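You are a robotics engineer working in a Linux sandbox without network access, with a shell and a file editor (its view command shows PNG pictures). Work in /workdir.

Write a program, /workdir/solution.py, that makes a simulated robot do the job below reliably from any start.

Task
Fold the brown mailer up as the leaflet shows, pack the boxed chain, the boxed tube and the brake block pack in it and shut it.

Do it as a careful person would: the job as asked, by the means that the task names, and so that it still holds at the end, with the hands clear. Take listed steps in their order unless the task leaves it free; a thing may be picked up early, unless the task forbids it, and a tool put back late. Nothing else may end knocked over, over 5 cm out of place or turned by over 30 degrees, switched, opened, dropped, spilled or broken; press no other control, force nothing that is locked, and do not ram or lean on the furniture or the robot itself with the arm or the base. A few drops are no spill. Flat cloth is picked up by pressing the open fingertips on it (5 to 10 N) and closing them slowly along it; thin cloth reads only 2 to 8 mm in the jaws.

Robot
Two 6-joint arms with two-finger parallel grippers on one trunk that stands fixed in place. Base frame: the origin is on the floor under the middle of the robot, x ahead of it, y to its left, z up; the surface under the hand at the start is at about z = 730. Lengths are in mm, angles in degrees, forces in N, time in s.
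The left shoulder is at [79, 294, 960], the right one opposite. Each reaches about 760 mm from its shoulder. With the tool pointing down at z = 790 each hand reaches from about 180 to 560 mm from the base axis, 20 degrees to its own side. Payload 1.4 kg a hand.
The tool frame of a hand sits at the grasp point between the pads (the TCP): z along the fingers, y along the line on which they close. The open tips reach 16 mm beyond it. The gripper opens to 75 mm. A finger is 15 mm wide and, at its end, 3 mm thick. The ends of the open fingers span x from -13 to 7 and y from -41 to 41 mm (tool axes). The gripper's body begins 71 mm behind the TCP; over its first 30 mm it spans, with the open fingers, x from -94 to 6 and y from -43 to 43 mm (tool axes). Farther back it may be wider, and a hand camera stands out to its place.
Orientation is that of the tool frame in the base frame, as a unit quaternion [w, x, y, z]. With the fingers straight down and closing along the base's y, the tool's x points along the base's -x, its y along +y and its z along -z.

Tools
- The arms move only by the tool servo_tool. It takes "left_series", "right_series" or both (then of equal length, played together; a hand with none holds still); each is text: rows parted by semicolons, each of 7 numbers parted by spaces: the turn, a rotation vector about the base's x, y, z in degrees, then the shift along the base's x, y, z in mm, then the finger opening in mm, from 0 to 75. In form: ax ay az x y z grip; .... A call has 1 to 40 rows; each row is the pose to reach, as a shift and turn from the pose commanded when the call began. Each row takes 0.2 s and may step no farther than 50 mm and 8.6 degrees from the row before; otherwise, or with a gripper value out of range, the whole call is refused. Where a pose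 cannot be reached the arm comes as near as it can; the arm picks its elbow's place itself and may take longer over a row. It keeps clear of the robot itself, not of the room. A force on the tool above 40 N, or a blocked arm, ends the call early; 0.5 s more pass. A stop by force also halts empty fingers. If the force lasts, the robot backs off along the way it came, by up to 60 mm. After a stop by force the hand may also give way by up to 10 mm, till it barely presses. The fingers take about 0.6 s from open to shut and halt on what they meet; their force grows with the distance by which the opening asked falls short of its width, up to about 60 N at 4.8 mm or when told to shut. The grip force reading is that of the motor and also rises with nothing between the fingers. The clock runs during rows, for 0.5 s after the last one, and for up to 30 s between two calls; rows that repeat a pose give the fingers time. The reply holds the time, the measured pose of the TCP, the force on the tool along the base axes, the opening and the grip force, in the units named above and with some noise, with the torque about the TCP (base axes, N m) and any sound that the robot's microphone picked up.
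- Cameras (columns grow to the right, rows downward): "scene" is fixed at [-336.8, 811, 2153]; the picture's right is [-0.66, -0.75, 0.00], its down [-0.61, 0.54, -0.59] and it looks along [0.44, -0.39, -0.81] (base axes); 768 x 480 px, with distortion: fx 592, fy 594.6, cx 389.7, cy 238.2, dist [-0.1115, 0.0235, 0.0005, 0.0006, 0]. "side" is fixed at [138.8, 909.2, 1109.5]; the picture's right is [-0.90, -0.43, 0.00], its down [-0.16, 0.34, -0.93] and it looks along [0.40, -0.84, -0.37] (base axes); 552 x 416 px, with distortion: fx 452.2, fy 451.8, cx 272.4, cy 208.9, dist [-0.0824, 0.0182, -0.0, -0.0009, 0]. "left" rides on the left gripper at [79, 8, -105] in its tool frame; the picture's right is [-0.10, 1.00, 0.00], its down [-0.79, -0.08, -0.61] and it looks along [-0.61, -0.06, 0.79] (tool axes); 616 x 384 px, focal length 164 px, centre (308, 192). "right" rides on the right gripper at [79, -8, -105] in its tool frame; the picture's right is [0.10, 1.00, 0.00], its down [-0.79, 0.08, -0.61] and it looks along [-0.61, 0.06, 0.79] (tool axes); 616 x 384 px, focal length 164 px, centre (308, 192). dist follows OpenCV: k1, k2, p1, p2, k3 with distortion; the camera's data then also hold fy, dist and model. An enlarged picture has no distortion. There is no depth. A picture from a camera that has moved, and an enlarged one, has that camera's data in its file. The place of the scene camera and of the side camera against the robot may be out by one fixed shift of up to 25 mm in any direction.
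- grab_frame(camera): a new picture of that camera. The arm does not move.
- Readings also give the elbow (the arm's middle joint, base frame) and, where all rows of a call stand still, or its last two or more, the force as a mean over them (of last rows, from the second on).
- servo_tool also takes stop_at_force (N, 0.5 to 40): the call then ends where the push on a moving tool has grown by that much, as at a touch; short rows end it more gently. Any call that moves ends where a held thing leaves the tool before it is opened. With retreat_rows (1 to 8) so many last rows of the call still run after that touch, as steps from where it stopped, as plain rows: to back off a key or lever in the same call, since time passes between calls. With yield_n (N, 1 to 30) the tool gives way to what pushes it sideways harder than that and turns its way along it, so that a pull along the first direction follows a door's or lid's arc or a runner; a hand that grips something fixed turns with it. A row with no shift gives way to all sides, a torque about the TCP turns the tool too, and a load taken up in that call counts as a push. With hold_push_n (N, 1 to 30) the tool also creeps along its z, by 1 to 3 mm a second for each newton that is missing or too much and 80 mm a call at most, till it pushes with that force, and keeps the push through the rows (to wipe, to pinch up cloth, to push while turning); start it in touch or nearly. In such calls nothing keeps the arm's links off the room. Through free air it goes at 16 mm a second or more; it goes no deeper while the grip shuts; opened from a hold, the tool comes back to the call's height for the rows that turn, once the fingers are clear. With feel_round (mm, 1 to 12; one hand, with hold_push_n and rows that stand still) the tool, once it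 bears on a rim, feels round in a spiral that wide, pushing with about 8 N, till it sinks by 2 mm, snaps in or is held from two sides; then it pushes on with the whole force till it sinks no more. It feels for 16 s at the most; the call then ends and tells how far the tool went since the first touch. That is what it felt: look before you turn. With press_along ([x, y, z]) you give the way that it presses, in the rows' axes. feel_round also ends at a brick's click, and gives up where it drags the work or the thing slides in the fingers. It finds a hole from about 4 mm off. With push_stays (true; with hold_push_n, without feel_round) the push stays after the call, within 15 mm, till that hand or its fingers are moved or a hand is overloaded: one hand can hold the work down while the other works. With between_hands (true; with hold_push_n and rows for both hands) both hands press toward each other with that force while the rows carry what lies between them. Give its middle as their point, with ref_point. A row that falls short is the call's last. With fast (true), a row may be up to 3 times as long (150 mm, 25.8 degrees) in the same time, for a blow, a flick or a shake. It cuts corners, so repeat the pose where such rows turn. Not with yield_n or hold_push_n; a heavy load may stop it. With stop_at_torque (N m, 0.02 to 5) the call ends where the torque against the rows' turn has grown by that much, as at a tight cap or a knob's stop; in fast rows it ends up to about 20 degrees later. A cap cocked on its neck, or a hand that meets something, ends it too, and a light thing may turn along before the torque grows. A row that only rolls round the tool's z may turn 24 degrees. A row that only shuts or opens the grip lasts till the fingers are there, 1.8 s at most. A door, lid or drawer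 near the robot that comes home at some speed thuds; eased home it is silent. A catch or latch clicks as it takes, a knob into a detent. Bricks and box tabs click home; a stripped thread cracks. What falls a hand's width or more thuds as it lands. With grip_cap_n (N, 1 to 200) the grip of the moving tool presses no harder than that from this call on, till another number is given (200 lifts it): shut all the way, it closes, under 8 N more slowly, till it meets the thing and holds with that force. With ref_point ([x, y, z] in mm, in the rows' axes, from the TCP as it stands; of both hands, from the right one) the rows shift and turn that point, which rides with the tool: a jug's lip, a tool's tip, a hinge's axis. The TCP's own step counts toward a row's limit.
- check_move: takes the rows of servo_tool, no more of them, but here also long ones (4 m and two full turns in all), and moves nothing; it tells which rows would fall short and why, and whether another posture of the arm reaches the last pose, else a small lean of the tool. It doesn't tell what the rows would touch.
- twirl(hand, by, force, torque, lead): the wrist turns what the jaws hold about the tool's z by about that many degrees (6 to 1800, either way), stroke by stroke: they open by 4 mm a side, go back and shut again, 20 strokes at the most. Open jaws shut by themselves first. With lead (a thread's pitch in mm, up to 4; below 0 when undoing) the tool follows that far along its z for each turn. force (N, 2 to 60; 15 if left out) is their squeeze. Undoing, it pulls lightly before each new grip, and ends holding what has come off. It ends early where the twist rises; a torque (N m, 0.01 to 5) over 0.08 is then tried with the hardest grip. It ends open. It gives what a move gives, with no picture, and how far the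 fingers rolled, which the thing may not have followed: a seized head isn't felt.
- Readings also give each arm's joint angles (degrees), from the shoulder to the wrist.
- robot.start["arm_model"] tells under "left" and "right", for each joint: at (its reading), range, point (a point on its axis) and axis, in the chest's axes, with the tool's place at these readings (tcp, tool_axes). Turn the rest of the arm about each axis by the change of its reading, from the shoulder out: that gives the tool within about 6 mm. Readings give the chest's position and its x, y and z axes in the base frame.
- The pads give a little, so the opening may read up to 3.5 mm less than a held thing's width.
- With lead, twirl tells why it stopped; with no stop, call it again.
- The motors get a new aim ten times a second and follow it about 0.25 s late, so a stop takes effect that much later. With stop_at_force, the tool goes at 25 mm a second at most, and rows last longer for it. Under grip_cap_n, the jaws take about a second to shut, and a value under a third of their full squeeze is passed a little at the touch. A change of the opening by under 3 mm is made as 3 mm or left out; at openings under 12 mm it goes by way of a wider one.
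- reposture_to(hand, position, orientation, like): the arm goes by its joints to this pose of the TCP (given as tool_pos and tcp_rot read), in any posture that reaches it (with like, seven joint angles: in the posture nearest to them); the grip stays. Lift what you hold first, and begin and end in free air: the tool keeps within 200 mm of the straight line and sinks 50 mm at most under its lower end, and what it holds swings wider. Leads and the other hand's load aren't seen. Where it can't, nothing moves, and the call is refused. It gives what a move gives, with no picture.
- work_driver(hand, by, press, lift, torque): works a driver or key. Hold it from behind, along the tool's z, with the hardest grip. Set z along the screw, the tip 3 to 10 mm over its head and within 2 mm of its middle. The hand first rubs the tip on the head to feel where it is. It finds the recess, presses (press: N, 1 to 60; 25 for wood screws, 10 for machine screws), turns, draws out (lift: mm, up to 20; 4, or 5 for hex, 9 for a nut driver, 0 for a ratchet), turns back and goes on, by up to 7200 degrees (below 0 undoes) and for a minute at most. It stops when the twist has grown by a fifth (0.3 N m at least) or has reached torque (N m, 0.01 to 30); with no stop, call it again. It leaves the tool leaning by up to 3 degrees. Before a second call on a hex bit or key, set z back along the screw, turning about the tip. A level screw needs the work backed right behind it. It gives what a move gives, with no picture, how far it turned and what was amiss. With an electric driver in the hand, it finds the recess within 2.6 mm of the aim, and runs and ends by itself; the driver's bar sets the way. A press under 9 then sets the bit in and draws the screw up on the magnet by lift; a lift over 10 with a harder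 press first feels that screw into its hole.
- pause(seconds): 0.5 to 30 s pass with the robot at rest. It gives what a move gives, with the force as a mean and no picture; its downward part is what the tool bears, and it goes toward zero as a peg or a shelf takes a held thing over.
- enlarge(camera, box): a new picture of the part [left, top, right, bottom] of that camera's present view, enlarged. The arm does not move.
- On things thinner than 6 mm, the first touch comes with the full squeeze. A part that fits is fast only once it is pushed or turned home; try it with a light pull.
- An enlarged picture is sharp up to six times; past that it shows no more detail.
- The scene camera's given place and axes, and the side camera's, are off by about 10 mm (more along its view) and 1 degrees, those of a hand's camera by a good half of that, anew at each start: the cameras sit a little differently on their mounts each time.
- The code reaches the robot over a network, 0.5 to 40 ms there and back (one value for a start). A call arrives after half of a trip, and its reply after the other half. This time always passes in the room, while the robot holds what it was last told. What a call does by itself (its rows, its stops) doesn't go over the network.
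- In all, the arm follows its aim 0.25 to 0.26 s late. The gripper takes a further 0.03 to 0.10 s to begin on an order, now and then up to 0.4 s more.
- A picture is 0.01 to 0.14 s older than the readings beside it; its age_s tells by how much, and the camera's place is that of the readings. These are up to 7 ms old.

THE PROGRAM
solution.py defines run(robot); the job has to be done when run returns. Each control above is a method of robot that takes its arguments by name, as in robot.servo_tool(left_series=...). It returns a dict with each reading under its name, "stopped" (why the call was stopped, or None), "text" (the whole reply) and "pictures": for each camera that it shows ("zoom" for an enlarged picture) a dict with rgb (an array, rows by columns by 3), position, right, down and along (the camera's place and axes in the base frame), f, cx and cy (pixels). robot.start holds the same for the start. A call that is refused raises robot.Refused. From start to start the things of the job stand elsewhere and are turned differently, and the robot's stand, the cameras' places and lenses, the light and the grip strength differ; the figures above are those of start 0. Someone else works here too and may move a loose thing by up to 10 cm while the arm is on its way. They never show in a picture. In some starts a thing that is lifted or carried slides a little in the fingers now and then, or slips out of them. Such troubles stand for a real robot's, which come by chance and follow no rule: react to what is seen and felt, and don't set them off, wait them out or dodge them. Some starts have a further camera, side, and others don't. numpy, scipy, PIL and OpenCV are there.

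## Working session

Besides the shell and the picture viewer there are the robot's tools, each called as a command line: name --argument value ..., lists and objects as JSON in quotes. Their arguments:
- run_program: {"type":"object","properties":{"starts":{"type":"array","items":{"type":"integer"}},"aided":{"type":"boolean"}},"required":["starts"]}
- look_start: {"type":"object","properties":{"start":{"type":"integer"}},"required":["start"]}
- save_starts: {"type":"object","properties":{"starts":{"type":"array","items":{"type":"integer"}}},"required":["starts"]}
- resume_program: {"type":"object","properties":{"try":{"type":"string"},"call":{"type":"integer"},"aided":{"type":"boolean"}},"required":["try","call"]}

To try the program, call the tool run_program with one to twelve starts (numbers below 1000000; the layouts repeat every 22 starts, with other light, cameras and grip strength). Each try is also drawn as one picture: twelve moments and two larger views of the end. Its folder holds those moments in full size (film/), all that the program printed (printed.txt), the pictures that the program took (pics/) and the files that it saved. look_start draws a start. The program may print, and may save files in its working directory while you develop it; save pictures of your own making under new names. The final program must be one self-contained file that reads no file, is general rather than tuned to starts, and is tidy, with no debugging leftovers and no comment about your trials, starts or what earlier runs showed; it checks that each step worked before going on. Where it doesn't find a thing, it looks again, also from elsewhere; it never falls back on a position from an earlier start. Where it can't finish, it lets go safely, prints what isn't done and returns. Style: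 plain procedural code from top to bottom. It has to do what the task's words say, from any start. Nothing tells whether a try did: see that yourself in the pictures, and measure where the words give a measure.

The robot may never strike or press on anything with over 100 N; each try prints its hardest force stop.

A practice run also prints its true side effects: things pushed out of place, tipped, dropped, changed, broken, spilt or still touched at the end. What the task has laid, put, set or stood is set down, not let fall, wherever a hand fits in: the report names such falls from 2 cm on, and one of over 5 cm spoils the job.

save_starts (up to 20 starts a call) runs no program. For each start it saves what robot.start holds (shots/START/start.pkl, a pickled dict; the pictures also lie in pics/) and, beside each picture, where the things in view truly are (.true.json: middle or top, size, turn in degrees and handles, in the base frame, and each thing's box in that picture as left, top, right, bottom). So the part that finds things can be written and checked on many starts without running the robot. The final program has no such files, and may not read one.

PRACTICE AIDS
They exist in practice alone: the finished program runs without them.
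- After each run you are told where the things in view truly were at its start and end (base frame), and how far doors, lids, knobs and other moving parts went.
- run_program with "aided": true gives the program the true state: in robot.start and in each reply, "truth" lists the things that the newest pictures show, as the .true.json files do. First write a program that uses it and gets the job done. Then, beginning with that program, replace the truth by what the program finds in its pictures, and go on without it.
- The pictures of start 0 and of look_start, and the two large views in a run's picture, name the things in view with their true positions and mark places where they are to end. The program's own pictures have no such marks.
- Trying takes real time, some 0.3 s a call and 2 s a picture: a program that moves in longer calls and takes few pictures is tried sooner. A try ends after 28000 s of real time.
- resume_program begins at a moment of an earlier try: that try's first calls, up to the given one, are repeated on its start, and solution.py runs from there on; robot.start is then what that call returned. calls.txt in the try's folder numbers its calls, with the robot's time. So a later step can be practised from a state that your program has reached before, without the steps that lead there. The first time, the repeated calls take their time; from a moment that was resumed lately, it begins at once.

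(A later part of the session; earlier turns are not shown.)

View /workdir/runs/095_start23/film.png

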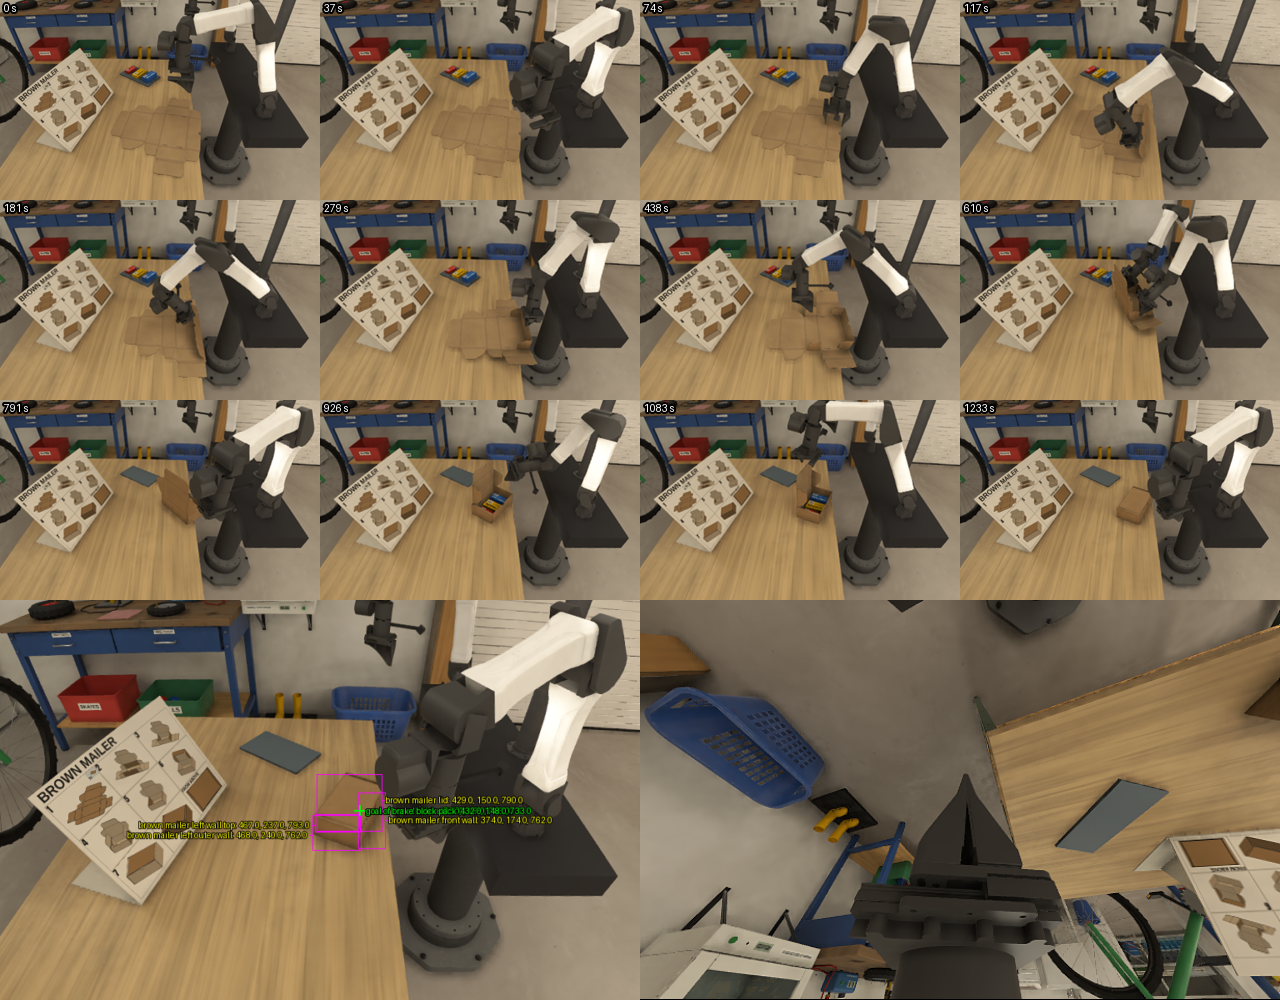

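```bash
cd /workdir; cat src/a_base.py src/h_pack.py; cat tools/final.py
```

```text
import contextlib
import re
from itertools import product

import numpy as np
import cv2
from scipy.ndimage import gaussian_filter1d, minimum_filter
from scipy.optimize import least_squares
from scipy.spatial.transform import Rotation

LEFT, RIGHT = HANDS = ("left", "right")
SIGN = {LEFT: -1, RIGHT: 1}
TABLE = 730.0
TIP = np.array([0.0, 0.0, 16.0])
UP = np.array([0.0, 0.0, 1.0])
DOWN = np.diag([-1.0, 1.0, -1.0])
S = {}


def vec(*a):
    return np.array(a, float)


def unit(a):
    return np.asarray(a, float) / np.linalg.norm(a)


def turn(axis, degrees):
    return Rotation.from_rotvec(unit(axis) * np.radians(degrees)).as_matrix()


def rotvec(R):
    return np.degrees(Rotation.from_matrix(R).as_rotvec())


def from_rotvec(degrees):
    return Rotation.from_rotvec(np.radians(degrees)).as_matrix()


def frame(p, R=np.eye(3)):
    T = np.eye(4)
    T[:3, :3], T[:3, 3] = R, p
    return T


def inv(T):
    return frame(-T[:3, :3].T @ T[:3, 3], T[:3, :3].T)


def apply(T, points):
    return np.asarray(points, float) @ T[:3, :3].T + T[:3, 3]


def axes(z, x):
    """Tool axes with the fingers along z and the camera's side toward x."""
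    z = unit(z)
    y = unit(np.cross(z, x))
    return np.column_stack([np.cross(y, z), y, z])


def between(A, B, s):
    R = from_rotvec(s * rotvec(B[:3, :3] @ A[:3, :3].T)) @ A[:3, :3]
    return frame(A[:3, 3] + s * (B[:3, 3] - A[:3, 3]), R)


def sin(degrees):
    return np.sin(np.radians(degrees))


def cos(degrees):
    return np.cos(np.radians(degrees))


def other(hand):
    return HANDS[hand == "left"]


def need(done, what):
    if not done:
        raise RuntimeError(what)
# ---------------------------------------------------------------- packing with the right hand
# A carton's frame sits in the middle of its underside, with x along its length.
CHAIN, TUBE, BRAKES = "boxed chain", "boxed tube", "brake block pack"
CARTONS = {CHAIN: vec(88, 52, 20), TUBE: vec(92, 44, 32), BRAKES: vec(74, 36, 18)}
BOARD = 9.0
ROUND = np.array([cos(np.arange(0, 360, 6)), sin(np.arange(0, 360, 6))])


def corners(T, size):
    return apply(T, np.array(list(product((-0.5, 0.5), (-0.5, 0.5), (0, 1)))) * size)


def over_table(picture, patch):
    """Where over the table a patch of a picture lies."""
    C = camera(picture)
    ray = C[:3, :3] @ vec(*((patch.min(0) + patch.max(0)) / 2 - [picture["cx"], picture["cy"]]), picture["f"])
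    return (C[:3, 3] + ray * (TABLE + 20 - C[2, 3]) / min(ray[2], -0.01))[:2]


def patches(picture, name):
    """The outlines of the largest patches of a carton's colour."""
    r, g, b = np.moveaxis(np.log(cv2.blur(picture["rgb"].astype(np.float32), (3, 3)) + 15), 2, 0)
    tint = {CHAIN: (g - b) * (r - g < 0.5), TUBE: b - r, BRAKES: (r - g) * (r - g > g - b)}[name]
    tint = tint - max(np.percentile(tint, 60), 0.12)

    def solid(mask):
        closed = cv2.morphologyEx(np.uint8(mask), cv2.MORPH_CLOSE, np.ones((5, 5)))
        return cv2.morphologyEx(closed, cv2.MORPH_OPEN, np.ones((3, 3)))

    count, labels = cv2.connectedComponents(solid(tint > 0.24))
    vivid = np.flatnonzero(np.bincount(labels[tint > 0.42], minlength=count)[1:] > 60) + 1
    cores = [solid((labels == i) & (tint > 0.33 * np.percentile(tint[labels == i], 90))) for i in vivid]
    hulls = sorted((cv2.convexHull(cv2.findNonZero(core))[:, 0] for core in cores if core.any()), key=cv2.contourArea)
    return [hull for hull in hulls if (np.abs(over_table(picture, hull) - [480, -80]) < [340, 480]).all()][-2:]


def fit_carton(picture, patch, T, size, spread):
    """Shift and turn a carton, within these spreads, till its outline fits a patch; tells what share is amiss."""
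    C, extent, fingers = camera(picture), (patch @ ROUND).max(0) + 1, np.float32(finger_shadow(picture, S["x"]))

    def moved(z):
        return T @ frame((z * spread)[:3], from_rotvec((z * spread)[3:]))

    def overhang(z):
        return (project(picture, C, corners(moved(z), size)) @ ROUND).max(0) - extent

    def misses(z):
        miss = overhang(z) / 3
        return np.r_[np.where(miss > 0, np.sqrt(np.log1p(miss ** 2)) * np.maximum(shown, 0.1), miss), z]

    z, shown = np.zeros(6), 1
    for _ in range(2):
        fit = least_squares(misses, z, max_nfev=30)
        z, points = fit.x, corners(moved(fit.x), size)
        pixels = project(picture, C, points)
        shown = (~hidden(points, C[:3, 3], panel_frames()) & (sample(fingers, pixels) == 0))[(pixels @ ROUND).argmax(0)]
    return np.quantile(np.abs(overhang(z)), max(0.75 * shown.mean(), 0.3)) / extent.mean(), fit.cost, moved(z)


def support(picture, T, size):
    """The height of what a carton lies on: the mailer, the grey board or the table."""
    if (np.abs(apply(inv(box_frame()), T[:3, 3])[:2]) < [90, 57]).all():
        return TABLE + 2 * HALF_CARD
    ring = apply(T, np.c_[ROUND.T / np.abs(ROUND).max(0)[:, None] * (size[:2] / 2 + 7), np.zeros(ROUND.shape[1])])
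    wood = brown_parts(picture).astype(np.float32)
    for patch in patches(picture, CHAIN) + patches(picture, BRAKES):
        cv2.fillConvexPoly(wood, patch, 0)
    wood = sample(cv2.erode(wood, np.ones((7, 7))), project(picture, camera(picture), ring))
    return TABLE + BOARD * ((wood > 0.5).mean() < 0.2)


def spot_carton(picture, name):
    """Note where a carton lies, flat or on its side, if the picture shows it."""
    finds = []
    for patch in patches(picture, name):
        x, y = over_table(picture, patch)
        fits = [(*fit_carton(picture, patch, frame(6 * UP) @ on_table(x, y, yaw), size, vec(30, 30, 3, 0, 0, 60)), size)
                for size in (CARTONS[name], CARTONS[name][[0, 2, 1]]) for yaw in (0, 60, 120)]
        finds.append(min(fits, key=lambda fit: fit[1] * (1.6 if fit[3][2] > fit[3][1] else 1)))
    amiss, cost, T, size = min(finds, key=lambda fit: fit[0], default=[1] * 4)
    if amiss > (0.2 if cost < 5 else 0.13):
        return False
    T[2, 3] = support(picture, T, size)
    fits = [fit_carton(picture, patch, T, size, vec(10, 10, 0, 0, 0, 10)) for patch in patches(picture, name)]
    S[name] = min(fits, key=lambda fit: fit[1])[2], size
    return True


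def look_for(name):
    """Find a carton: where it was last seen, or else wherever it may lie."""
    places = [(430, -240), (600, -150), (300, -280), (500, -400), (400, -30), box_frame()[:2, 3]]
    for x, y in ([S[name][0][:2, 3]] if name in S else []) + places:
        tilt = np.interp(np.hypot(x - 60, y + 300), [300, 600], [0, 25])
        travel(RIGHT, facing(RIGHT, vec(x, y, TABLE), 290, tilt), 110, 75, rest=2)
        picture = photo(RIGHT)
        if name in [each for each in CARTONS if (each == name or each not in S) and spot_carton(picture, each)]:
            return
    raise RuntimeError(f"the {name} is not to be seen")


def hand_turn(tilt, lean):
    return turn([1, 0, 0], lean) @ turn([0, 1, 0], -tilt) @ DOWN


def best_hold(holds, opening, height):
    """The first of these poses that the hand reaches, also from above, and in which it is clear of the mailer."""
    holds = np.array(holds)
    room = np.minimum(motors(RIGHT, holds)[1], motors(RIGHT, frame(height * UP) @ holds)[1])
    need(room.max() > 3, "the place is out of reach")
    return max(holds[room > 3][:60], key=lambda T: min(clearance([frame(z * UP) @ T for z in (0, 7, 14, 21)], opening), 4))


def plan_grip(name):
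    """A grip across a carton, tilted as the mailer will need it, that leans sideways no more than it must."""
    T, (_, width, height) = S[name]
    choices = sorted(product((0, 180), (28, 22, 34, 16, 40, 46, 8), range(-30, 31, 3), (0, -12, 12)),
                     key=lambda c: abs(c[2]) + 0.3 * abs(c[1] - 28) + 0.3 * abs(c[3]))
    return best_hold([T @ frame([along, 0, max(height - 14, 4 + width / 2 * sin(abs(lean)), 6)], turn(UP, end) @ hand_turn(tilt, lean))
                      for end, tilt, lean, along in choices], width + 8, 40)


def lean_of(T):
    return np.degrees(np.arcsin(T[2, 1]))


def high_over(T):
    return in_reach(RIGHT, [frame(z * UP) @ T for z in (40, 60, 80)])[-1]


def in_mailer(name):
    """A carton's corners in the mailer's frame."""
    return apply(inv(box_frame()), corners(*S[name]))


def inside(name):
    return (np.abs(in_mailer(name).mean(0)[:2]) < [90, 57]).all()


def pick(name):
    """Take a carton and lift it; tells where it sits in the hand."""
    for _ in range(4):
        before, G = S[name][0], plan_grip(name)
        travel(RIGHT, high_over(G), 85, 75, rest=2)
        if not spot_carton(photo(RIGHT), name):
            look_for(name)
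        elif np.linalg.norm((S[name][0] - before)[:3, 3]) < 15:
            break
    (T, size), G = S[name], plan_grip(name)
    slant = sin(abs(lean_of(G)))
    opening = size[1] + (9 if inside(name) else 18)
    above = frame((opening - size[1]) / 2 * slant * UP) @ G
    move(RIGHT, [high_over(G)], grip=opening, rest=1)
    place(RIGHT, [above], speed=80)
    move(RIGHT, [G], grip=0, grip_cap_n=14, rest=6)
    need(abs(S[RIGHT]["width"] - size[1]) < 7 and S[RIGHT]["squeeze"] > 5, f"the fingers missed the {name}")
    held = inv(pose(RIGHT)) @ T
    held[1, 3] -= apply(held, [0, 0, size[2] / 2])[1]
    holds(RIGHT, np.vstack([corners(held, size * [k, 1, 1]) for k in (0, 0.5, 1)]))
    move(RIGHT, [frame(40 * UP) @ G], speed=60)
    return held


def packing_poses():
    return {RIGHT: [over(u, 0, z, 31) for u in (-57, 57) for z in (10, 85)], LEFT: [over(*FROM_FRONT[0])]}


def to_packing_place():
    make_room(BETWEEN_HANDS, packing_poses)
    park(LEFT)
    S["packing place"] = S["x"][PART["box"]].copy()


def look_into_box():
    """Look into the mailer, once the left hand has fetched it back if it has got away."""
    picture = look(RIGHT, INTO_BOX, drift=(3, 3, 1))
    if lies_at(S["packing place"], 28):
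        return picture
    park(RIGHT)
    look(LEFT, FROM_FRONT)
    to_packing_place()
    return look(RIGHT, INTO_BOX)


def slot(name, side):
    """How far from the mailer's middle a carton is to lie: the chain in the middle, the others beside it."""
    if name == CHAIN:
        return -3 * side
    s = side if name == TUBE else -side
    return s * min((min((s * in_mailer(CHAIN)[:, 0]).max(), 35) + 84) / 2, 79 - S[name][1][1] / 2)


def put(name, held, u):
    """Set a held carton down in the mailer, at this distance from its middle."""
    size = S[name][1]

    def setting(tilt, lean):
        R = hand_turn(tilt, lean)
        along = R @ held[:3, 0]
        T = frame(0, turn(UP, 90 - np.degrees(np.arctan(along[1] / along[0]))) @ R)
        points = corners(T @ held, size)
        return box_frame() @ frame(vec(u, 3, 2 * HALF_CARD) - [*points.mean(0)[:2], min(points[:, 2].min(), -4)]) @ T

    def plan():
        ways = sorted(product(range(18, 44, 2), range(-20, 21, 2)), key=lambda way: -(hand_turn(*way) @ held[:3, 2])[2])
        return best_hold([setting(*way) for way in ways], size[1] + 6, 72)

    def above(T):
        return frame(72 * UP - 8 * box_frame()[:3, 1]) @ T

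    def arrive():
        goal, B = above(plan()), box_frame()[:3, :3]
        if abs(apply(inv(box_frame()), aim(RIGHT)[:3, 3])[0]) > 100:
            travel(RIGHT, frame(B @ [195 - u, -25, 16]) @ goal, 70)
            move(RIGHT, [frame(B @ [0, -25, 16]) @ goal, goal], rest=2)
        else:
            travel(RIGHT, goal, 55, rest=2)
        picture, before = photo(RIGHT, [98, 50, 518, 312]), S["x"][PART["box"]].copy()
        loosen("box", (4, 4, 2))
        return picture, fit_mailer(picture) and lies_at(before, 20)

    picture, there = arrive()
    if not there:
        look_into_box()
        picture, _ = arrive()
    fits = [fit_carton(picture, patch, pose(RIGHT) @ held, size, vec(8, 1, 4, 5, 8, 2)) for patch in patches(picture, name)]
    need(fits and S[RIGHT]["width"] > size[1] - 7, f"the {name} has slipped out")
    held = inv(pose(RIGHT)) @ min(fits, key=lambda fit: fit[1])[2]
    T = plan()
    place(RIGHT, [above(T), frame(8 * UP) @ T], speed=70)
    holds_nothing(RIGHT)
    move(RIGHT, [frame(-9 * UP) @ aim(RIGHT)], speed=30, rest=1)
    move(RIGHT, [T], grip=S[RIGHT]["width"] + 7, grip_cap_n=200, rest=2)
    S[name] = T @ held, size
    move(RIGHT, [frame(30 * UP) @ T, above(T)], speed=70)


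def lies_well(name):
    """Whether a carton lies in the mailer, clear of where the lid's flaps come down."""
    points = in_mailer(name)
    return np.abs(points[:, 0]).max() < 82 and -51 < points[:, 1].min() < 20


def pack():
    to_packing_place()
    for name in CARTONS:
        if name not in S:
            look_for(name)
    side = 1 if lean_of(plan_grip(TUBE)) > lean_of(plan_grip(BRAKES)) - 1 else -1
    for _ in range(10):
        name = next((name for name in CARTONS if not lies_well(name)), None)
        if not name:
            break
        went_well(RIGHT, lambda: put(name, pick(name), slot(name, side)))
        picture = look_into_box()
        for each in CARTONS:
            if (each == name or inside(each)) and not spot_carton(picture, each):
                look_for(each)
    need(all(inside(name) for name in CARTONS), "not all cartons are in the mailer")
    park(RIGHT)
import glob
txt='\n\n'.join(open(p).read() for p in sorted(glob.glob('/workdir/src/[a-j]_*.py')))
compile(txt,'solution.py','exec'); open('/workdir/solution.py','w').write(txt); print(txt.count('\n'),'lines')
```

```bash
cd /workdir; cat src/c_blank.py src/d_see.py
```

```text
# ---------------------------------------------------------------- the mailer's shape
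# Flat coordinates: u along its length, v toward the lid, and the card's middle at height 0.
HALF_CARD = 1.5


def cut_pattern():
    """Each panel's parent, a point on its crease, the way it leads from there, and its outline."""
    def both(half):
        return half + [(-u, v) for u, v in half[::-1]]
    panels = {
        "base": (None, (0, 0), (0, 1), both([(98.3, -59), (98.3, 59)])),
        "front wall": ("base", (0, -59), (0, -1), both([(95, -59), (95, -120.5)])),
        "back wall": ("base", (0, 59), (0, 1), both([(95, 59), (95, 120)])),
        "lid": ("back wall", (0, 120), (0, 1), both([(87.4, 120), (87.4, 234.3)])),
        "tuck flap": ("lid", (0, 234.3), (0, 1), both([(82.3, 234.3), (82.3, 268), (75.5, 282), (62, 288.5)]))}
    ear = [(95, 62), (146.5, 62), (150, 65.5), (150, 102), (126, 116), (95, 118)]
    wing = [(87.4, 122.5), (97, 124), (108, 131), (120, 143.5), (139, 172), (139, 210), (87.4, 227)]
    for side, s in (("left", -1), ("right", 1)):
        for name, parent, crease, outline in (
                ("front ear", "front wall", 95, [(u, -v) for u, v in ear]),
                ("back ear", "back wall", 95, ear),
                ("outer wall", "base", 98.3, [(98.3, -60), (159.3, -60.5), (159.3, 60.5), (98.3, 60)]),
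                ("wall top", side + " outer wall", 159.3, [(159.3, -56), (166, -56), (166, 56), (159.3, 56)]),
                ("inner wall", side + " wall top", 166, [(166, -56), (225.3, -53.5), (225.3, 53.5), (166, 56)]),
                ("lid wing", "lid", 87.4, wing)):
            panels[f"{side} {name}"] = (parent, (s * crease, 0), (s, 0), [(s * u, v) for u, v in outline])
    return {name: (parent, vec(*point, 0), vec(*way, 0), np.array(outline, float))
            for name, (parent, point, way, outline) in panels.items()}


PANELS = cut_pattern()
FOLDS = list(PANELS)[1:]
EDGE, FLUTES, CREASE, SLOT = range(4)


def blank_lines():
    """Short pieces of every cut edge, row of flutes, crease and slot: panel, kind, both ends and the way out of the panel."""
    lines = []

    def add(panel, kind, a, b, out, heights=(HALF_CARD, -HALF_CARD)):
        count = max(1, round(np.linalg.norm(b - a) / 28))
        for i in range(count):
            for z in heights:
                ends = [vec(*(a + (b - a) * (i + s) / count), z) for s in (0.08, 0.92)]
                lines.append((panel, kind, ends, vec(*out[:2], 0)))

    for i, (name, (parent, point, way, outline)) in enumerate(PANELS.items()):
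        for a, b in zip(outline, np.roll(outline, -1, 0)):
            creases = [other for other, (above, p, w, _) in PANELS.items() if above and name in (other, above)
                       and abs((a - p[:2]) @ w[:2]) + abs((b - p[:2]) @ w[:2]) < 0.1]
            out = unit([b[1] - a[1], a[0] - b[0]])
            if name in creases:
                add(i, CREASE, a, b, way)
            elif not creases and np.linalg.norm(b - a) > 14:
                out *= np.sign(out @ (a - outline.mean(0)))
                add(i, EDGE, a, b, out)
                add(i, FLUTES, a, b, out, (0.2, -0.2) if abs(out[1]) > 0.75 else ())
    for u in (-92, 92):
        for v in (-31, 31):
            add(0, SLOT, vec(u, v - 11), vec(u, v + 11), vec(1, 0), [HALF_CARD])
            for end in (-12.5, 12.5):
                add(0, EDGE, vec(u - 1.5, v + end), vec(u + 1.5, v + end), vec(0, -np.sign(end)), [HALF_CARD])
    return [np.array(column) for column in zip(*lines)]


LINE_PANEL, LINE_KIND, LINE_ENDS, LINE_OUT = blank_lines()


def on_table(x, y, yaw):
    return frame([x, y, TABLE], turn(UP, yaw))


def box_frame(x=None):
    """The middle of the mailer's base."""
    return on_table(*(S["x"] if x is None else x)[PART["box"]])


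def fold(name):
    return S["x"][PART["folds"]][FOLDS.index(name)]


def hinge(name, degrees):
    _, point, way, _ = PANELS[name]
    return frame(point, turn(np.cross(way, UP), degrees)) @ frame(-point)


def panel_frames(x=None):
    """For each panel, the transform that takes its flat coordinates to where it is."""
    x = S["x"] if x is None else x
    frames = {"base": box_frame(x) @ frame(HALF_CARD * UP)}
    for name, degrees in zip(FOLDS, x[PART["folds"]]):
        frames[name] = frames[PANELS[name][0]] @ hinge(name, degrees)
    return frames


def expect(what, value, spread):
    """Start the estimate of a fold, or of the mailer's place, afresh; with no value, from where it was."""
    where = np.arange(55)[PART[what]] if what in PART else [PART["folds"].start + FOLDS.index(what)]
    if value is not None:
        S["x"][where] = value
    S["doubt"][where, :] = 0
    S["doubt"][:, where] = 0
    S["doubt"][where, where] = np.square(spread)


def loosen(what, spread):
    """Allow for a change in the last three estimates of this part: the mailer's place, or that of an arm's foot."""
    where = np.arange(55)[PART[what]][-3:]
    S["doubt"][where, where] += np.square(spread)


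def expect_moved(shift, spread):
    B = shift @ box_frame()
    expect("box", [*B[:2, 3], rotvec(B[:3, :3])[2]], spread)


def hidden(points, eye, frames):
    """Which of the points lie behind a panel, seen from the eye."""
    behind = np.zeros(len(points), bool)
    for name, F in frames.items():
        outline, local, source = PANELS[name][3], apply(inv(F), points), apply(inv(F), eye)
        crosses = local[:, 2] * source[2] < 0
        share = local[:, 2:] / np.where(crosses, local[:, 2] - source[2], 1)[:, None]
        hit = (local + share * (source - local))[:, None, :2] - outline
        side = np.roll(outline, -1, 0) - outline
        area = side[:, 0] * hit[..., 1] - side[:, 1] * hit[..., 0]
        behind |= crosses & ((area > 0).all(1) | (area < 0).all(1))
    return behind


def hand_points(width):
    """Points on the fingers, the gripper's body and its camera."""
    points = [(x, y, -z) for x in (63, 95) for y in (-22, 22) for z in (105, 137)]
    for z, back, thick in ((0, -7, 3), (12, -17, 5), (25, -28, 8), (45, -47, 15), (68, -92, 25), (87, -94, 25)):
        half = max(width / 2 + thick, 43 * (z > 60))
        points += [(x, y, -z) for x in np.linspace(6, back, 2 - back // 25) for y in (-half, half)]
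    return np.array(points + [(x, y, -117) for x in (6, -44, -94) for y in (-43, 43)])


def clearance(poses, width, load=()):
    """How near the hand, with the points of its load, comes to the mailer in these poses."""
    body = np.array([*hand_points(width), *load])
    points, least = np.vstack([apply(T, body) for T in poses]), 99.0
    for name, F in panel_frames().items():
        local, outline = apply(inv(F), points), PANELS[name][3]
        beyond = np.maximum(np.maximum(outline.min(0) - local[:, :2], local[:, :2] - outline.max(0)), 0)
        least = min(least, np.sqrt((beyond ** 2).sum(1) + local[:, 2] ** 2).min())
    return least
# ---------------------------------------------------------------- seeing with the hands' cameras
WIDE = [98, 0, 518, 262]
APEX = vec(6.0, 2.0, 0.0)


def told_camera(picture):
    R = np.column_stack([picture["right"], picture["down"], picture["along"]])
    return frame(picture["position"], Rotation.from_matrix(R).as_matrix())


def photo(hand, box=WIDE):
    picture = dict(S["robot"].enlarge(camera=hand, box=box)["pictures"]["zoom"])
    q = S[hand]["joints"]
    picture.update(hand=hand, joints=q, width=S[hand]["width"],
                   mount=inv(forward(S[hand]["chain"], q)[0]) @ told_camera(picture))
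    return picture


def mount(picture, x):
    error = x[PART[picture["hand"]]]
    return frame(error[6:9]) @ picture["mount"] @ frame(0, from_rotvec(error[9:12]))


def camera(picture, x=None):
    x = S["x"] if x is None else x
    slack = x[PART["play"]]
    return real(picture["hand"], picture["joints"], x) @ frame(slack[:3], from_rotvec(slack[3:])) @ mount(picture, x)


def project(picture, C, points):
    local = apply(inv(C), points)
    ray = local[..., :2] / np.maximum(local[..., 2:], 1.0)
    k = picture.get("dist", [0, 0])
    r2 = np.minimum((ray ** 2).sum(-1, keepdims=True), 1.5)
    focal = vec(picture["f"], picture.get("fy", picture["f"]))
    return ray * (1 + k[0] * r2 + k[1] * r2 ** 2) * focal + [picture["cx"] - 0.5, picture["cy"] - 0.5]


def sample(image, pixels):
    grid = pixels.astype(np.float32).reshape(-1, pixels.shape[-2], 2)
    values = cv2.remap(image, grid[..., 0], grid[..., 1], cv2.INTER_LINEAR, borderValue=[np.nan] * 4)
    return values.reshape(pixels.shape[:-1] + image.shape[2:])


def root(doubt):
    """Columns that span the doubt, each one standard deviation long."""
    size, ways = np.linalg.eigh(doubt)
    return ways[:, size > 1e-6] * np.sqrt(size[size > 1e-6])


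def see_fingertips(hand):
    """Learn how the camera sits on its mount from where the open fingers' ends show."""
    picture = photo(hand, [231, 125, 385, 221])
    red, _, blue = cv2.split(cv2.GaussianBlur(picture["rgb"].astype(np.float32), (0, 0), 0.8))
    grey = cv2.blur(red - blue, (3, 3)) < 0.62 * np.median((red - blue)[:200])
    dark = (grey & (red < (np.percentile(red[-60:], 10) + np.median(red[:200])) / 2)).astype(np.uint8)
    labels = cv2.connectedComponents(cv2.morphologyEx(dark, cv2.MORPH_OPEN, np.ones((7, 7))))[1]
    tips = np.array([(APEX + [0, picture["width"] / 2, 0]) * [1, s, 1] for s in (-1, 1)])
    expected = project(picture, mount(picture, S["x"]), tips)
    across = unit(expected[1] - expected[0])
    seen = []
    for corner in (labels[-50:, :110], labels[-50:, -110:]):
        if not corner.any():
            return False
        pixels = np.argwhere(labels == np.bincount(corner[corner > 0]).argmax())[:, ::-1]
        height = pixels @ [across[1], -across[0]]
        end = pixels[height > height.max() - 5].mean(0)
        seen.append(end + 2.5 * vec(across[1], -across[0]))
    L = root(S["doubt"])
    fit = least_squares(lambda z: np.r_[(project(picture, mount(picture, S["x"] + L @ z), tips) - seen).ravel(), z],
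                        np.zeros(L.shape[1]))
    if fit.cost > 12:
        return False
    S.update(x=S["x"] + L @ fit.x, doubt=L @ np.linalg.inv(fit.jac.T @ fit.jac) @ L.T)
    return True


def brown_parts(picture):
    """Where a picture shows card or wood."""
    r, g, b = np.moveaxis(cv2.blur(np.log(picture["rgb"].astype(np.float32) + 4), (3, 3)), 2, 0)
    brown = (r - b > 0.2) & (r - b < 1.15) & (r - g > 0.02) & (r - g < 0.55)
    if brown.any():
        brown &= (g > np.median(g[brown]) - 0.95) & (g - b > 0.55 * np.percentile((g - b)[brown], 75))
    return brown | (r > 5.53) & (g - b > 0.08) & (g - b < 0.5)


def finger_shadow(picture, x):
    """Where the hand's own fingers stand in its picture."""
    covered = np.zeros(picture["rgb"].shape[:2], np.uint8)
    for s in (-1, 1):
        corners = [(px, s * (picture["width"] / 2 + py), pz) for pz, back, thick in ((2, -8, 5), (-45, -47, 17))
                   for px in (7, back) for py in (-1.5, thick)]
        pixels = project(picture, mount(picture, x), np.array(corners))
        cv2.fillConvexPoly(covered, cv2.convexHull(pixels.round().astype(np.int32)), 1)
    return covered > 0


def card_image(picture):
    """Brightness and redness, as logarithms; blank where a wide patch is neither card nor wood."""
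    logs = np.log(picture["rgb"].astype(np.float32) + 4)
    foreign = cv2.morphologyEx((~brown_parts(picture)).astype(np.uint8), cv2.MORPH_OPEN, np.ones((9, 9)))
    image = np.dstack([logs[..., 1], 3 * cv2.blur(logs[..., 0] - logs[..., 1], (3, 3))])
    image[(cv2.erode(foreign, np.ones((11, 11))) > 0) | finger_shadow(picture, S["x"])] = np.nan
    return image


def line_points(x, flat):
    F = np.array(list(panel_frames(x).values()))[LINE_PANEL]
    return np.einsum("nij,n...j->n...i", F[:, :3, :3], flat) + F[:, None, :3, 3]


def line_middles(picture, x):
    return project(picture, camera(picture, x), line_points(x, LINE_ENDS).mean(1))


def card_sides(x, eye):
    """For the lines on the mailer's outline, as the eye sees it, the side on which the card lies; 0 for the rest."""
    ends, frames = line_points(x, LINE_ENDS) - eye, panel_frames(x)
    aside = np.cross(ends[:, 1], ends[:, 0])
    aside *= 6 / np.linalg.norm(aside, axis=1, keepdims=True)
    return sum(s * hidden(eye + 9 * (ends.mean(1) + s * aside), eye, frames) for s in (1, -1))


def line_peaks(picture, image, x, reach, wanted):
    """For each line in view, the likeliest places across it (pixels from where x has it) and how clear they are."""
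    C, middle = camera(picture, x), LINE_ENDS.mean(1, keepdims=True)
    points = line_points(x, np.concatenate([LINE_ENDS, middle, middle + LINE_OUT[:, None]], 1))
    pixels = project(picture, C, points)
    along = pixels[:, 1] - pixels[:, 0]
    length = np.linalg.norm(along, axis=1)
    normal = along[:, ::-1] * [1, -1] / np.maximum(length, 1e-6)[:, None]
    depth = apply(inv(C), points[:, 2])[:, 2]
    bent = np.abs(np.r_[0, x[PART["folds"]]])[LINE_PANEL] > 25
    band = (LINE_KIND == SLOT) | (LINE_KIND == CREASE) & ~bent
    scale = np.where(band, np.abs(((pixels[:, 3] - pixels[:, 2]) * normal).sum(1)), picture["f"] / np.maximum(depth, 1))
    covered = hidden(points[:, :2].reshape(-1, 3), C[:3, 3], panel_frames(x)).reshape(-1, 2).any(1)
    sight = C[:3, 3] - points[:, 2]
    face = ((points[:, 3] - points[:, 2]) * sight).sum(1) / np.linalg.norm(sight, axis=1)
    unclear = band & (np.abs(middle[:, 0, 0]) > 150) | (LINE_KIND == FLUTES) & ((face * scale < 0.9) | (length < 18))
    use = np.flatnonzero(wanted & ~covered & ~unclear & (depth > 40) & (scale > 0.3) & (length > 2)
                         & ~np.isnan(sample(image, pixels[:, :3])).any((1, 2)))
    if not len(use):
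        return None
    band, scale = band[use], scale[use]
    step = np.where(band, 0.6 * scale, 0.6)
    offsets = step[:, None] * np.arange(-reach - 10, reach + 11)
    grid = (pixels[use, 0, None, None] + np.linspace(0, 1, 16)[:, None, None] * along[use, None, None]
            + offsets[:, None, :, None] * normal[use, None, None])
    strips = sample(image, grid)
    profile = strips.mean(1)
    stripes = gaussian_filter1d(np.median(np.abs(strips[:, 2:] - strips[:, :-2])[..., 0], 1), 2, 1, truncate=2.5)
    ridge = gaussian_filter1d(profile[..., 0] - np.nanmean(profile[..., 0], 1, keepdims=True), 3.5, 1, order=2, truncate=3.5)
    edge = np.linalg.norm(gaussian_filter1d(profile, 1.3, 1, order=1, truncate=3), axis=-1)
    side = card_sides(x, C[:3, 3])[use, None]
    lighter, redder = side * np.moveaxis(gaussian_filter1d(profile, 6, 1, order=1, truncate=2), -1, 0)
    edge *= np.where((side == 0) | (lighter > 0.015), 1, np.nan_to_num(redder / 0.002, nan=1).clip(0.01, 1))
    kind = LINE_KIND[use, None]
    response = np.nan_to_num(np.select([kind == FLUTES, kind == SLOT, band[:, None]],
                                       [stripes / 0.1, ridge / 0.0048, ridge / 0.0012], edge / 0.012))
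    before, here, after = response[:, :-2], response[:, 1:-1], response[:, 2:]
    peaks = np.where((here > before) & (here >= after) & (here > 0) & (before * after != 0), here, 0)
    places = offsets[:, 1:-1] + step[:, None] * 0.5 * (before - after) / np.minimum(before - 2 * here + after, -1e-6)
    best = np.argsort(-peaks, 1)[:, :6]
    clear = np.take_along_axis(peaks, best, 1) ** 3
    noise = np.hypot(0.4, scale * np.where((LINE_KIND[use] == CREASE) & ~band, 1.3, 0.45))
    return use, normal[use], np.take_along_axis(places, best, 1).clip(-999, 999), clear / (1 + clear), noise


def best_match(A, z0, places, clear, noise, tries, blur):
    """The parameters that put the most lines on peaks; lines move by A per unit of the parameters."""
    z = z0 + np.random.default_rng(0).normal(size=(tries, len(z0))) * np.linspace(0, 1.3, tries)[:, None]
    sway = np.linalg.norm(A, axis=1)
    for share in [*np.geomspace(blur, 0.02, 12), 0, 0, 0]:
        spread = np.hypot(noise, share * sway)
        miss = places - ((z - z0) @ A.T)[..., None]
        like = clear * np.exp(-0.5 * (miss / spread[:, None]) ** 2)
        total = like.sum(-1) + 1e-12
        weight = total / (total + 0.1) / spread ** 2
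        goal = (like * places).sum(-1) / total + A @ z0
        normal = A.T * weight[:, None] @ A + np.eye(len(z0))
        z = np.linalg.solve(normal, ((weight * goal) @ A)[..., None])[..., 0]
    best = np.argmax(np.log(total + 0.1).sum(1) - 0.5 * (z ** 2).sum(1))
    return z[best], normal[best], total[best] / (total[best] + 0.1)


def line_sway(picture, x, L):
    """How far each line's middle moves in the picture for each column of L."""
    now = line_middles(picture, x)
    return np.stack([(line_middles(picture, x + 0.01 * column) - now) / 0.01 for column in L.T], -1)


def fit_lines(picture, image, x, doubt, wanted):
    """The estimates and their doubt, brought into line with a picture, and how well each line in view matched."""
    L = root(doubt)
    z = np.zeros(L.shape[1])
    for reach, tries, blur in ((55, 120, 0.4), (20, 1, 0.1), (8, 1, 0.03)):
        found = line_peaks(picture, image, x + L @ z, reach, wanted)
        if found is None:
            return x, doubt, np.zeros(1)
        use, normal, places, clear, noise = found
        A = np.einsum("nik,ni->nk", line_sway(picture, x + L @ z, L)[use], normal)
        z, sure, matched = best_match(A, z, places, clear, noise, tries, blur)
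    return x + L @ z, L @ np.linalg.inv(sure) @ L.T, matched


def outline_scores(picture, image, x, wanted, shifts, yaw, gap):
    """For each shift of the mailer, how plainly each piece of its outline parts the redder card from the wood."""
    C = camera(picture, x)
    rims = (line_points(x, LINE_ENDS + LINE_OUT[:, None]) - line_points(x, LINE_ENDS))[:, 0, 2] * (LINE_KIND == EDGE) > 0.7
    sides = card_sides(x, C[:3, 3]) * (LINE_ENDS[:, 0, 2] > 1) * (wanted & ~rims)
    ends = apply(box_frame(x) @ frame(0, turn(UP, yaw)) @ inv(box_frame(x)), line_points(x, LINE_ENDS)[sides != 0])
    pixels = project(picture, C, ends + np.reshape(shifts, (-1, 1, 1, 3)))
    scale = gap * sides[sides != 0] / np.linalg.norm(ends[:, 1] - ends[:, 0], axis=1)
    inward = (pixels[:, :, 1] - pixels[:, :, 0])[..., ::-1] * [1, -1] * scale[:, None]
    smooth = cv2.blur(np.nan_to_num(image, nan=1e4), (5, 5))
    smooth[smooth > 9] = np.nan
    lighter, redder = np.moveaxis(sample(smooth, pixels.mean(2) + inward) - sample(smooth, pixels.mean(2) - inward), -1, 0)
    return np.where((lighter > 0.12) & (redder < 0.04), np.nan, np.tanh(redder / 0.05))  # wood in shade is as red as card


def search_mailer(picture, image, wanted, reach, swing):
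    """Estimates and doubt that put the mailer's outline where the picture best shows it, within these bounds."""
    steps = np.arange(-reach, reach + 1, 12.0)
    shifts = np.array([(a, b, 0) for a in steps for b in steps if np.hypot(a, b) < reach + 8])
    yaws = np.arange(-swing, swing + 1, 5.0)
    scores = np.array([np.nansum(outline_scores(picture, image, S["x"], wanted, shifts, yaw, 13) - 0.3, 1) for yaw in yaws])
    i, j = np.unravel_index(scores.argmax(), scores.shape)
    found, doubt = S["x"].copy(), S["doubt"].copy()
    found[PART["box"]] += [*shifts[j, :2], yaws[i]]
    ahead = apply(inv(camera(picture)), line_points(found, LINE_ENDS).mean(1))
    use = ahead[:, 2] > 0.5 * np.linalg.norm(ahead, axis=1)
    x = S["x"]
    if S[picture["hand"]]["seen"] or not S[other(picture["hand"])]["seen"]:
        x = found
        doubt[PART["box"], PART["box"]] += np.diag([60.0, 60.0, 15.0]) ** 2
    L = root(doubt)
    goal = line_middles(picture, found)
    fit = least_squares(lambda z: np.r_[(line_middles(picture, x + L @ z) - goal)[use].ravel() / 70, z],
                        np.zeros(L.shape[1]), max_nfev=4)
    return x + L @ fit.x, L @ np.linalg.inv(fit.jac.T @ fit.jac) @ L.T


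def merit(picture, image, x, wanted, matched):
    """Above 0 where enough lines match, and the outline runs between card and wood."""
    outline = outline_scores(picture, image, x, wanted, np.zeros(3), 0, 7)
    return min(matched.sum() / (len(matched) + 6) - 0.45, (np.nansum(outline) + 2) / (np.isfinite(outline).sum() + 3) - 0.5)


def fit_mailer(picture, wanted=True, reach=108, swing=30):
    """Bring the estimates into line with a picture, searching wider if need be; tells whether they fit."""
    expect("play", 0, [0.8, 0.8, 0.6, 0.25, 0.25, 0.2])
    image, fits = card_image(picture), []
    for wide in (False, True):
        start = search_mailer(picture, image, wanted, reach, swing) if wide else (S["x"], S["doubt"])
        x, doubt, matched = fit_lines(picture, image, *start, wanted)
        fits.append((merit(picture, image, x, wanted, matched) - 0.05 * wide, x, doubt))
        if fits[0][0] > 0.17 and S[picture["hand"]]["seen"]:
            break
    best, x, doubt = max(fits, key=lambda fit: fit[0])
    if best > 0:
        S.update(x=x, doubt=doubt)
        S[picture["hand"]]["seen"] = True
    return best > 0


def lines_of(names):
    """Which lines lie on these panels or on those that hang on them."""
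    family = set(names)
    for name, (parent, *_) in PANELS.items():
        if parent in family:
            family.add(name)
    return np.array([name in family for name in PANELS])[LINE_PANEL]


def scan_fold(picture, name, low, high):
    """Try a fold at every angle between these, and expect it at the one that the picture bears out best."""
    image, x, wanted = card_image(picture), S["x"].copy(), lines_of([name])

    def score(angle):
        x[PART["folds"].start + FOLDS.index(name)] = angle
        found = line_peaks(picture, image, x, 8, wanted)
        if found is None:
            return 0
        use, _, places, clear, noise = found
        matched = (clear * np.exp(-0.5 * (places / (noise[:, None] + 1)) ** 2)).max(1)
        return np.where(LINE_KIND[use] == FLUTES, 2 * matched - 1, matched - 0.3).sum()

    expect(name, max(np.arange(low, high + 1, 2.0), key=lambda angle: score(angle) - 0.01 * abs(angle - fold(name))), 3)
```

```bash
cd /workdir && ls src tools && wc -l src/* && cat tools/final.py && cat src/a_base.py && cat src/j_run.py
```

```text
src:
a_base.py
b_arm.py
c_blank.py
d_see.py
e_look.py
f_crease.py
g_walls.py
h_pack.py
i_lid.py
j_run.py
z_dev.py

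tools:
build.py
c1.py
cl.py
d1.py
dry.py
drylib.py
ed.py
ev.py
f1.py
f2.py
f3.py
f4.py
final.py
g.sh
g1.py
g2.py
g3.py
g4.py
g5.py
gap.py
geo.py
j.py
l.sh
last.sh
lay.py
ld.py
ld2.py
lib.py
model.py
mont.py
o.py
o2.py
o3.py
pin.py
rect.py
rl.py
show.py
st.py
t1.py
t10.py
t2.py
t3.py
t4.py
t5.py
t6.py
t7.py
t8.py
t9.py
tr.sh
w1.py
w2.py
   80 src/a_base.py
  288 src/b_arm.py
  148 src/c_blank.py
  288 src/d_see.py
  106 src/e_look.py
  350 src/f_crease.py
  185 src/g_walls.py
  259 src/h_pack.py
  170 src/i_lid.py
   25 src/j_run.py
  176 src/z_dev.py
 2075 total
import glob
txt='\n\n'.join(open(p).read() for p in sorted(glob.glob('/workdir/src/[a-j]_*.py')))
compile(txt,'solution.py','exec'); open('/workdir/solution.py','w').write(txt); print(txt.count('\n'),'lines')
import contextlib
import re
from itertools import product

import numpy as np
import cv2
from scipy.ndimage import gaussian_filter1d, minimum_filter
from scipy.optimize import least_squares
from scipy.spatial.transform import Rotation

LEFT, RIGHT = HANDS = ("left", "right")
SIGN = {LEFT: -1, RIGHT: 1}
TABLE = 730.0
TIP = np.array([0.0, 0.0, 16.0])
UP = np.array([0.0, 0.0, 1.0])
DOWN = np.diag([-1.0, 1.0, -1.0])
S = {}


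def vec(*a):
    return np.array(a, float)


def unit(a):
    return np.asarray(a, float) / np.linalg.norm(a)


def turn(axis, degrees):
    return Rotation.from_rotvec(unit(axis) * np.radians(degrees)).as_matrix()


def rotvec(R):
    return np.degrees(Rotation.from_matrix(R).as_rotvec())


def from_rotvec(degrees):
    return Rotation.from_rotvec(np.radians(degrees)).as_matrix()


def frame(p, R=np.eye(3)):
    T = np.eye(4)
    T[:3, :3], T[:3, 3] = R, p
    return T


def inv(T):
    return frame(-T[:3, :3].T @ T[:3, 3], T[:3, :3].T)


def apply(T, points):
    return np.asarray(points, float) @ T[:3, :3].T + T[:3, 3]


def axes(z, x):
    """Tool axes with the fingers along z and the camera's side toward x."""
    z = unit(z)
    y = unit(np.cross(z, x))
    return np.column_stack([np.cross(y, z), y, z])


def between(A, B, s):
    R = from_rotvec(s * rotvec(B[:3, :3] @ A[:3, :3].T)) @ A[:3, :3]
    return frame(A[:3, 3] + s * (B[:3, 3] - A[:3, 3]), R)


def sin(degrees):
    return np.sin(np.radians(degrees))


def cos(degrees):
    return np.cos(np.radians(degrees))


def other(hand):
    return HANDS[hand == "left"]


def need(done, what):
    if not done:
        raise RuntimeError(what)
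# ---------------------------------------------------------------- the job
STEPS = (("find the blank", survey),
         ("crease the front wall and its ears", crease_front),
         ("crease the sides and the back ears", crease_sides),
         ("bring the blank between the hands", to_work_place),
         ("stand the front and back walls up", stand_walls),
         ("lock the sides", join_walls),
         ("pack the cartons", pack),
         ("fold the lid's flaps", crease_lid),
         ("shut the lid", shut_lid))


def run(robot):
    begin(robot)
    for i, (_, step) in enumerate(STEPS):
        try:
            step()
        except (RuntimeError, robot.Refused) as trouble:
            print(f"Stopped: {trouble}. Not done: {'; '.join(what for what, _ in STEPS[i:])}.")
            for hand in HANDS:
                back_off(hand)
            break
    for hand in HANDS:
        with contextlib.suppress(RuntimeError):
            park(hand)
```

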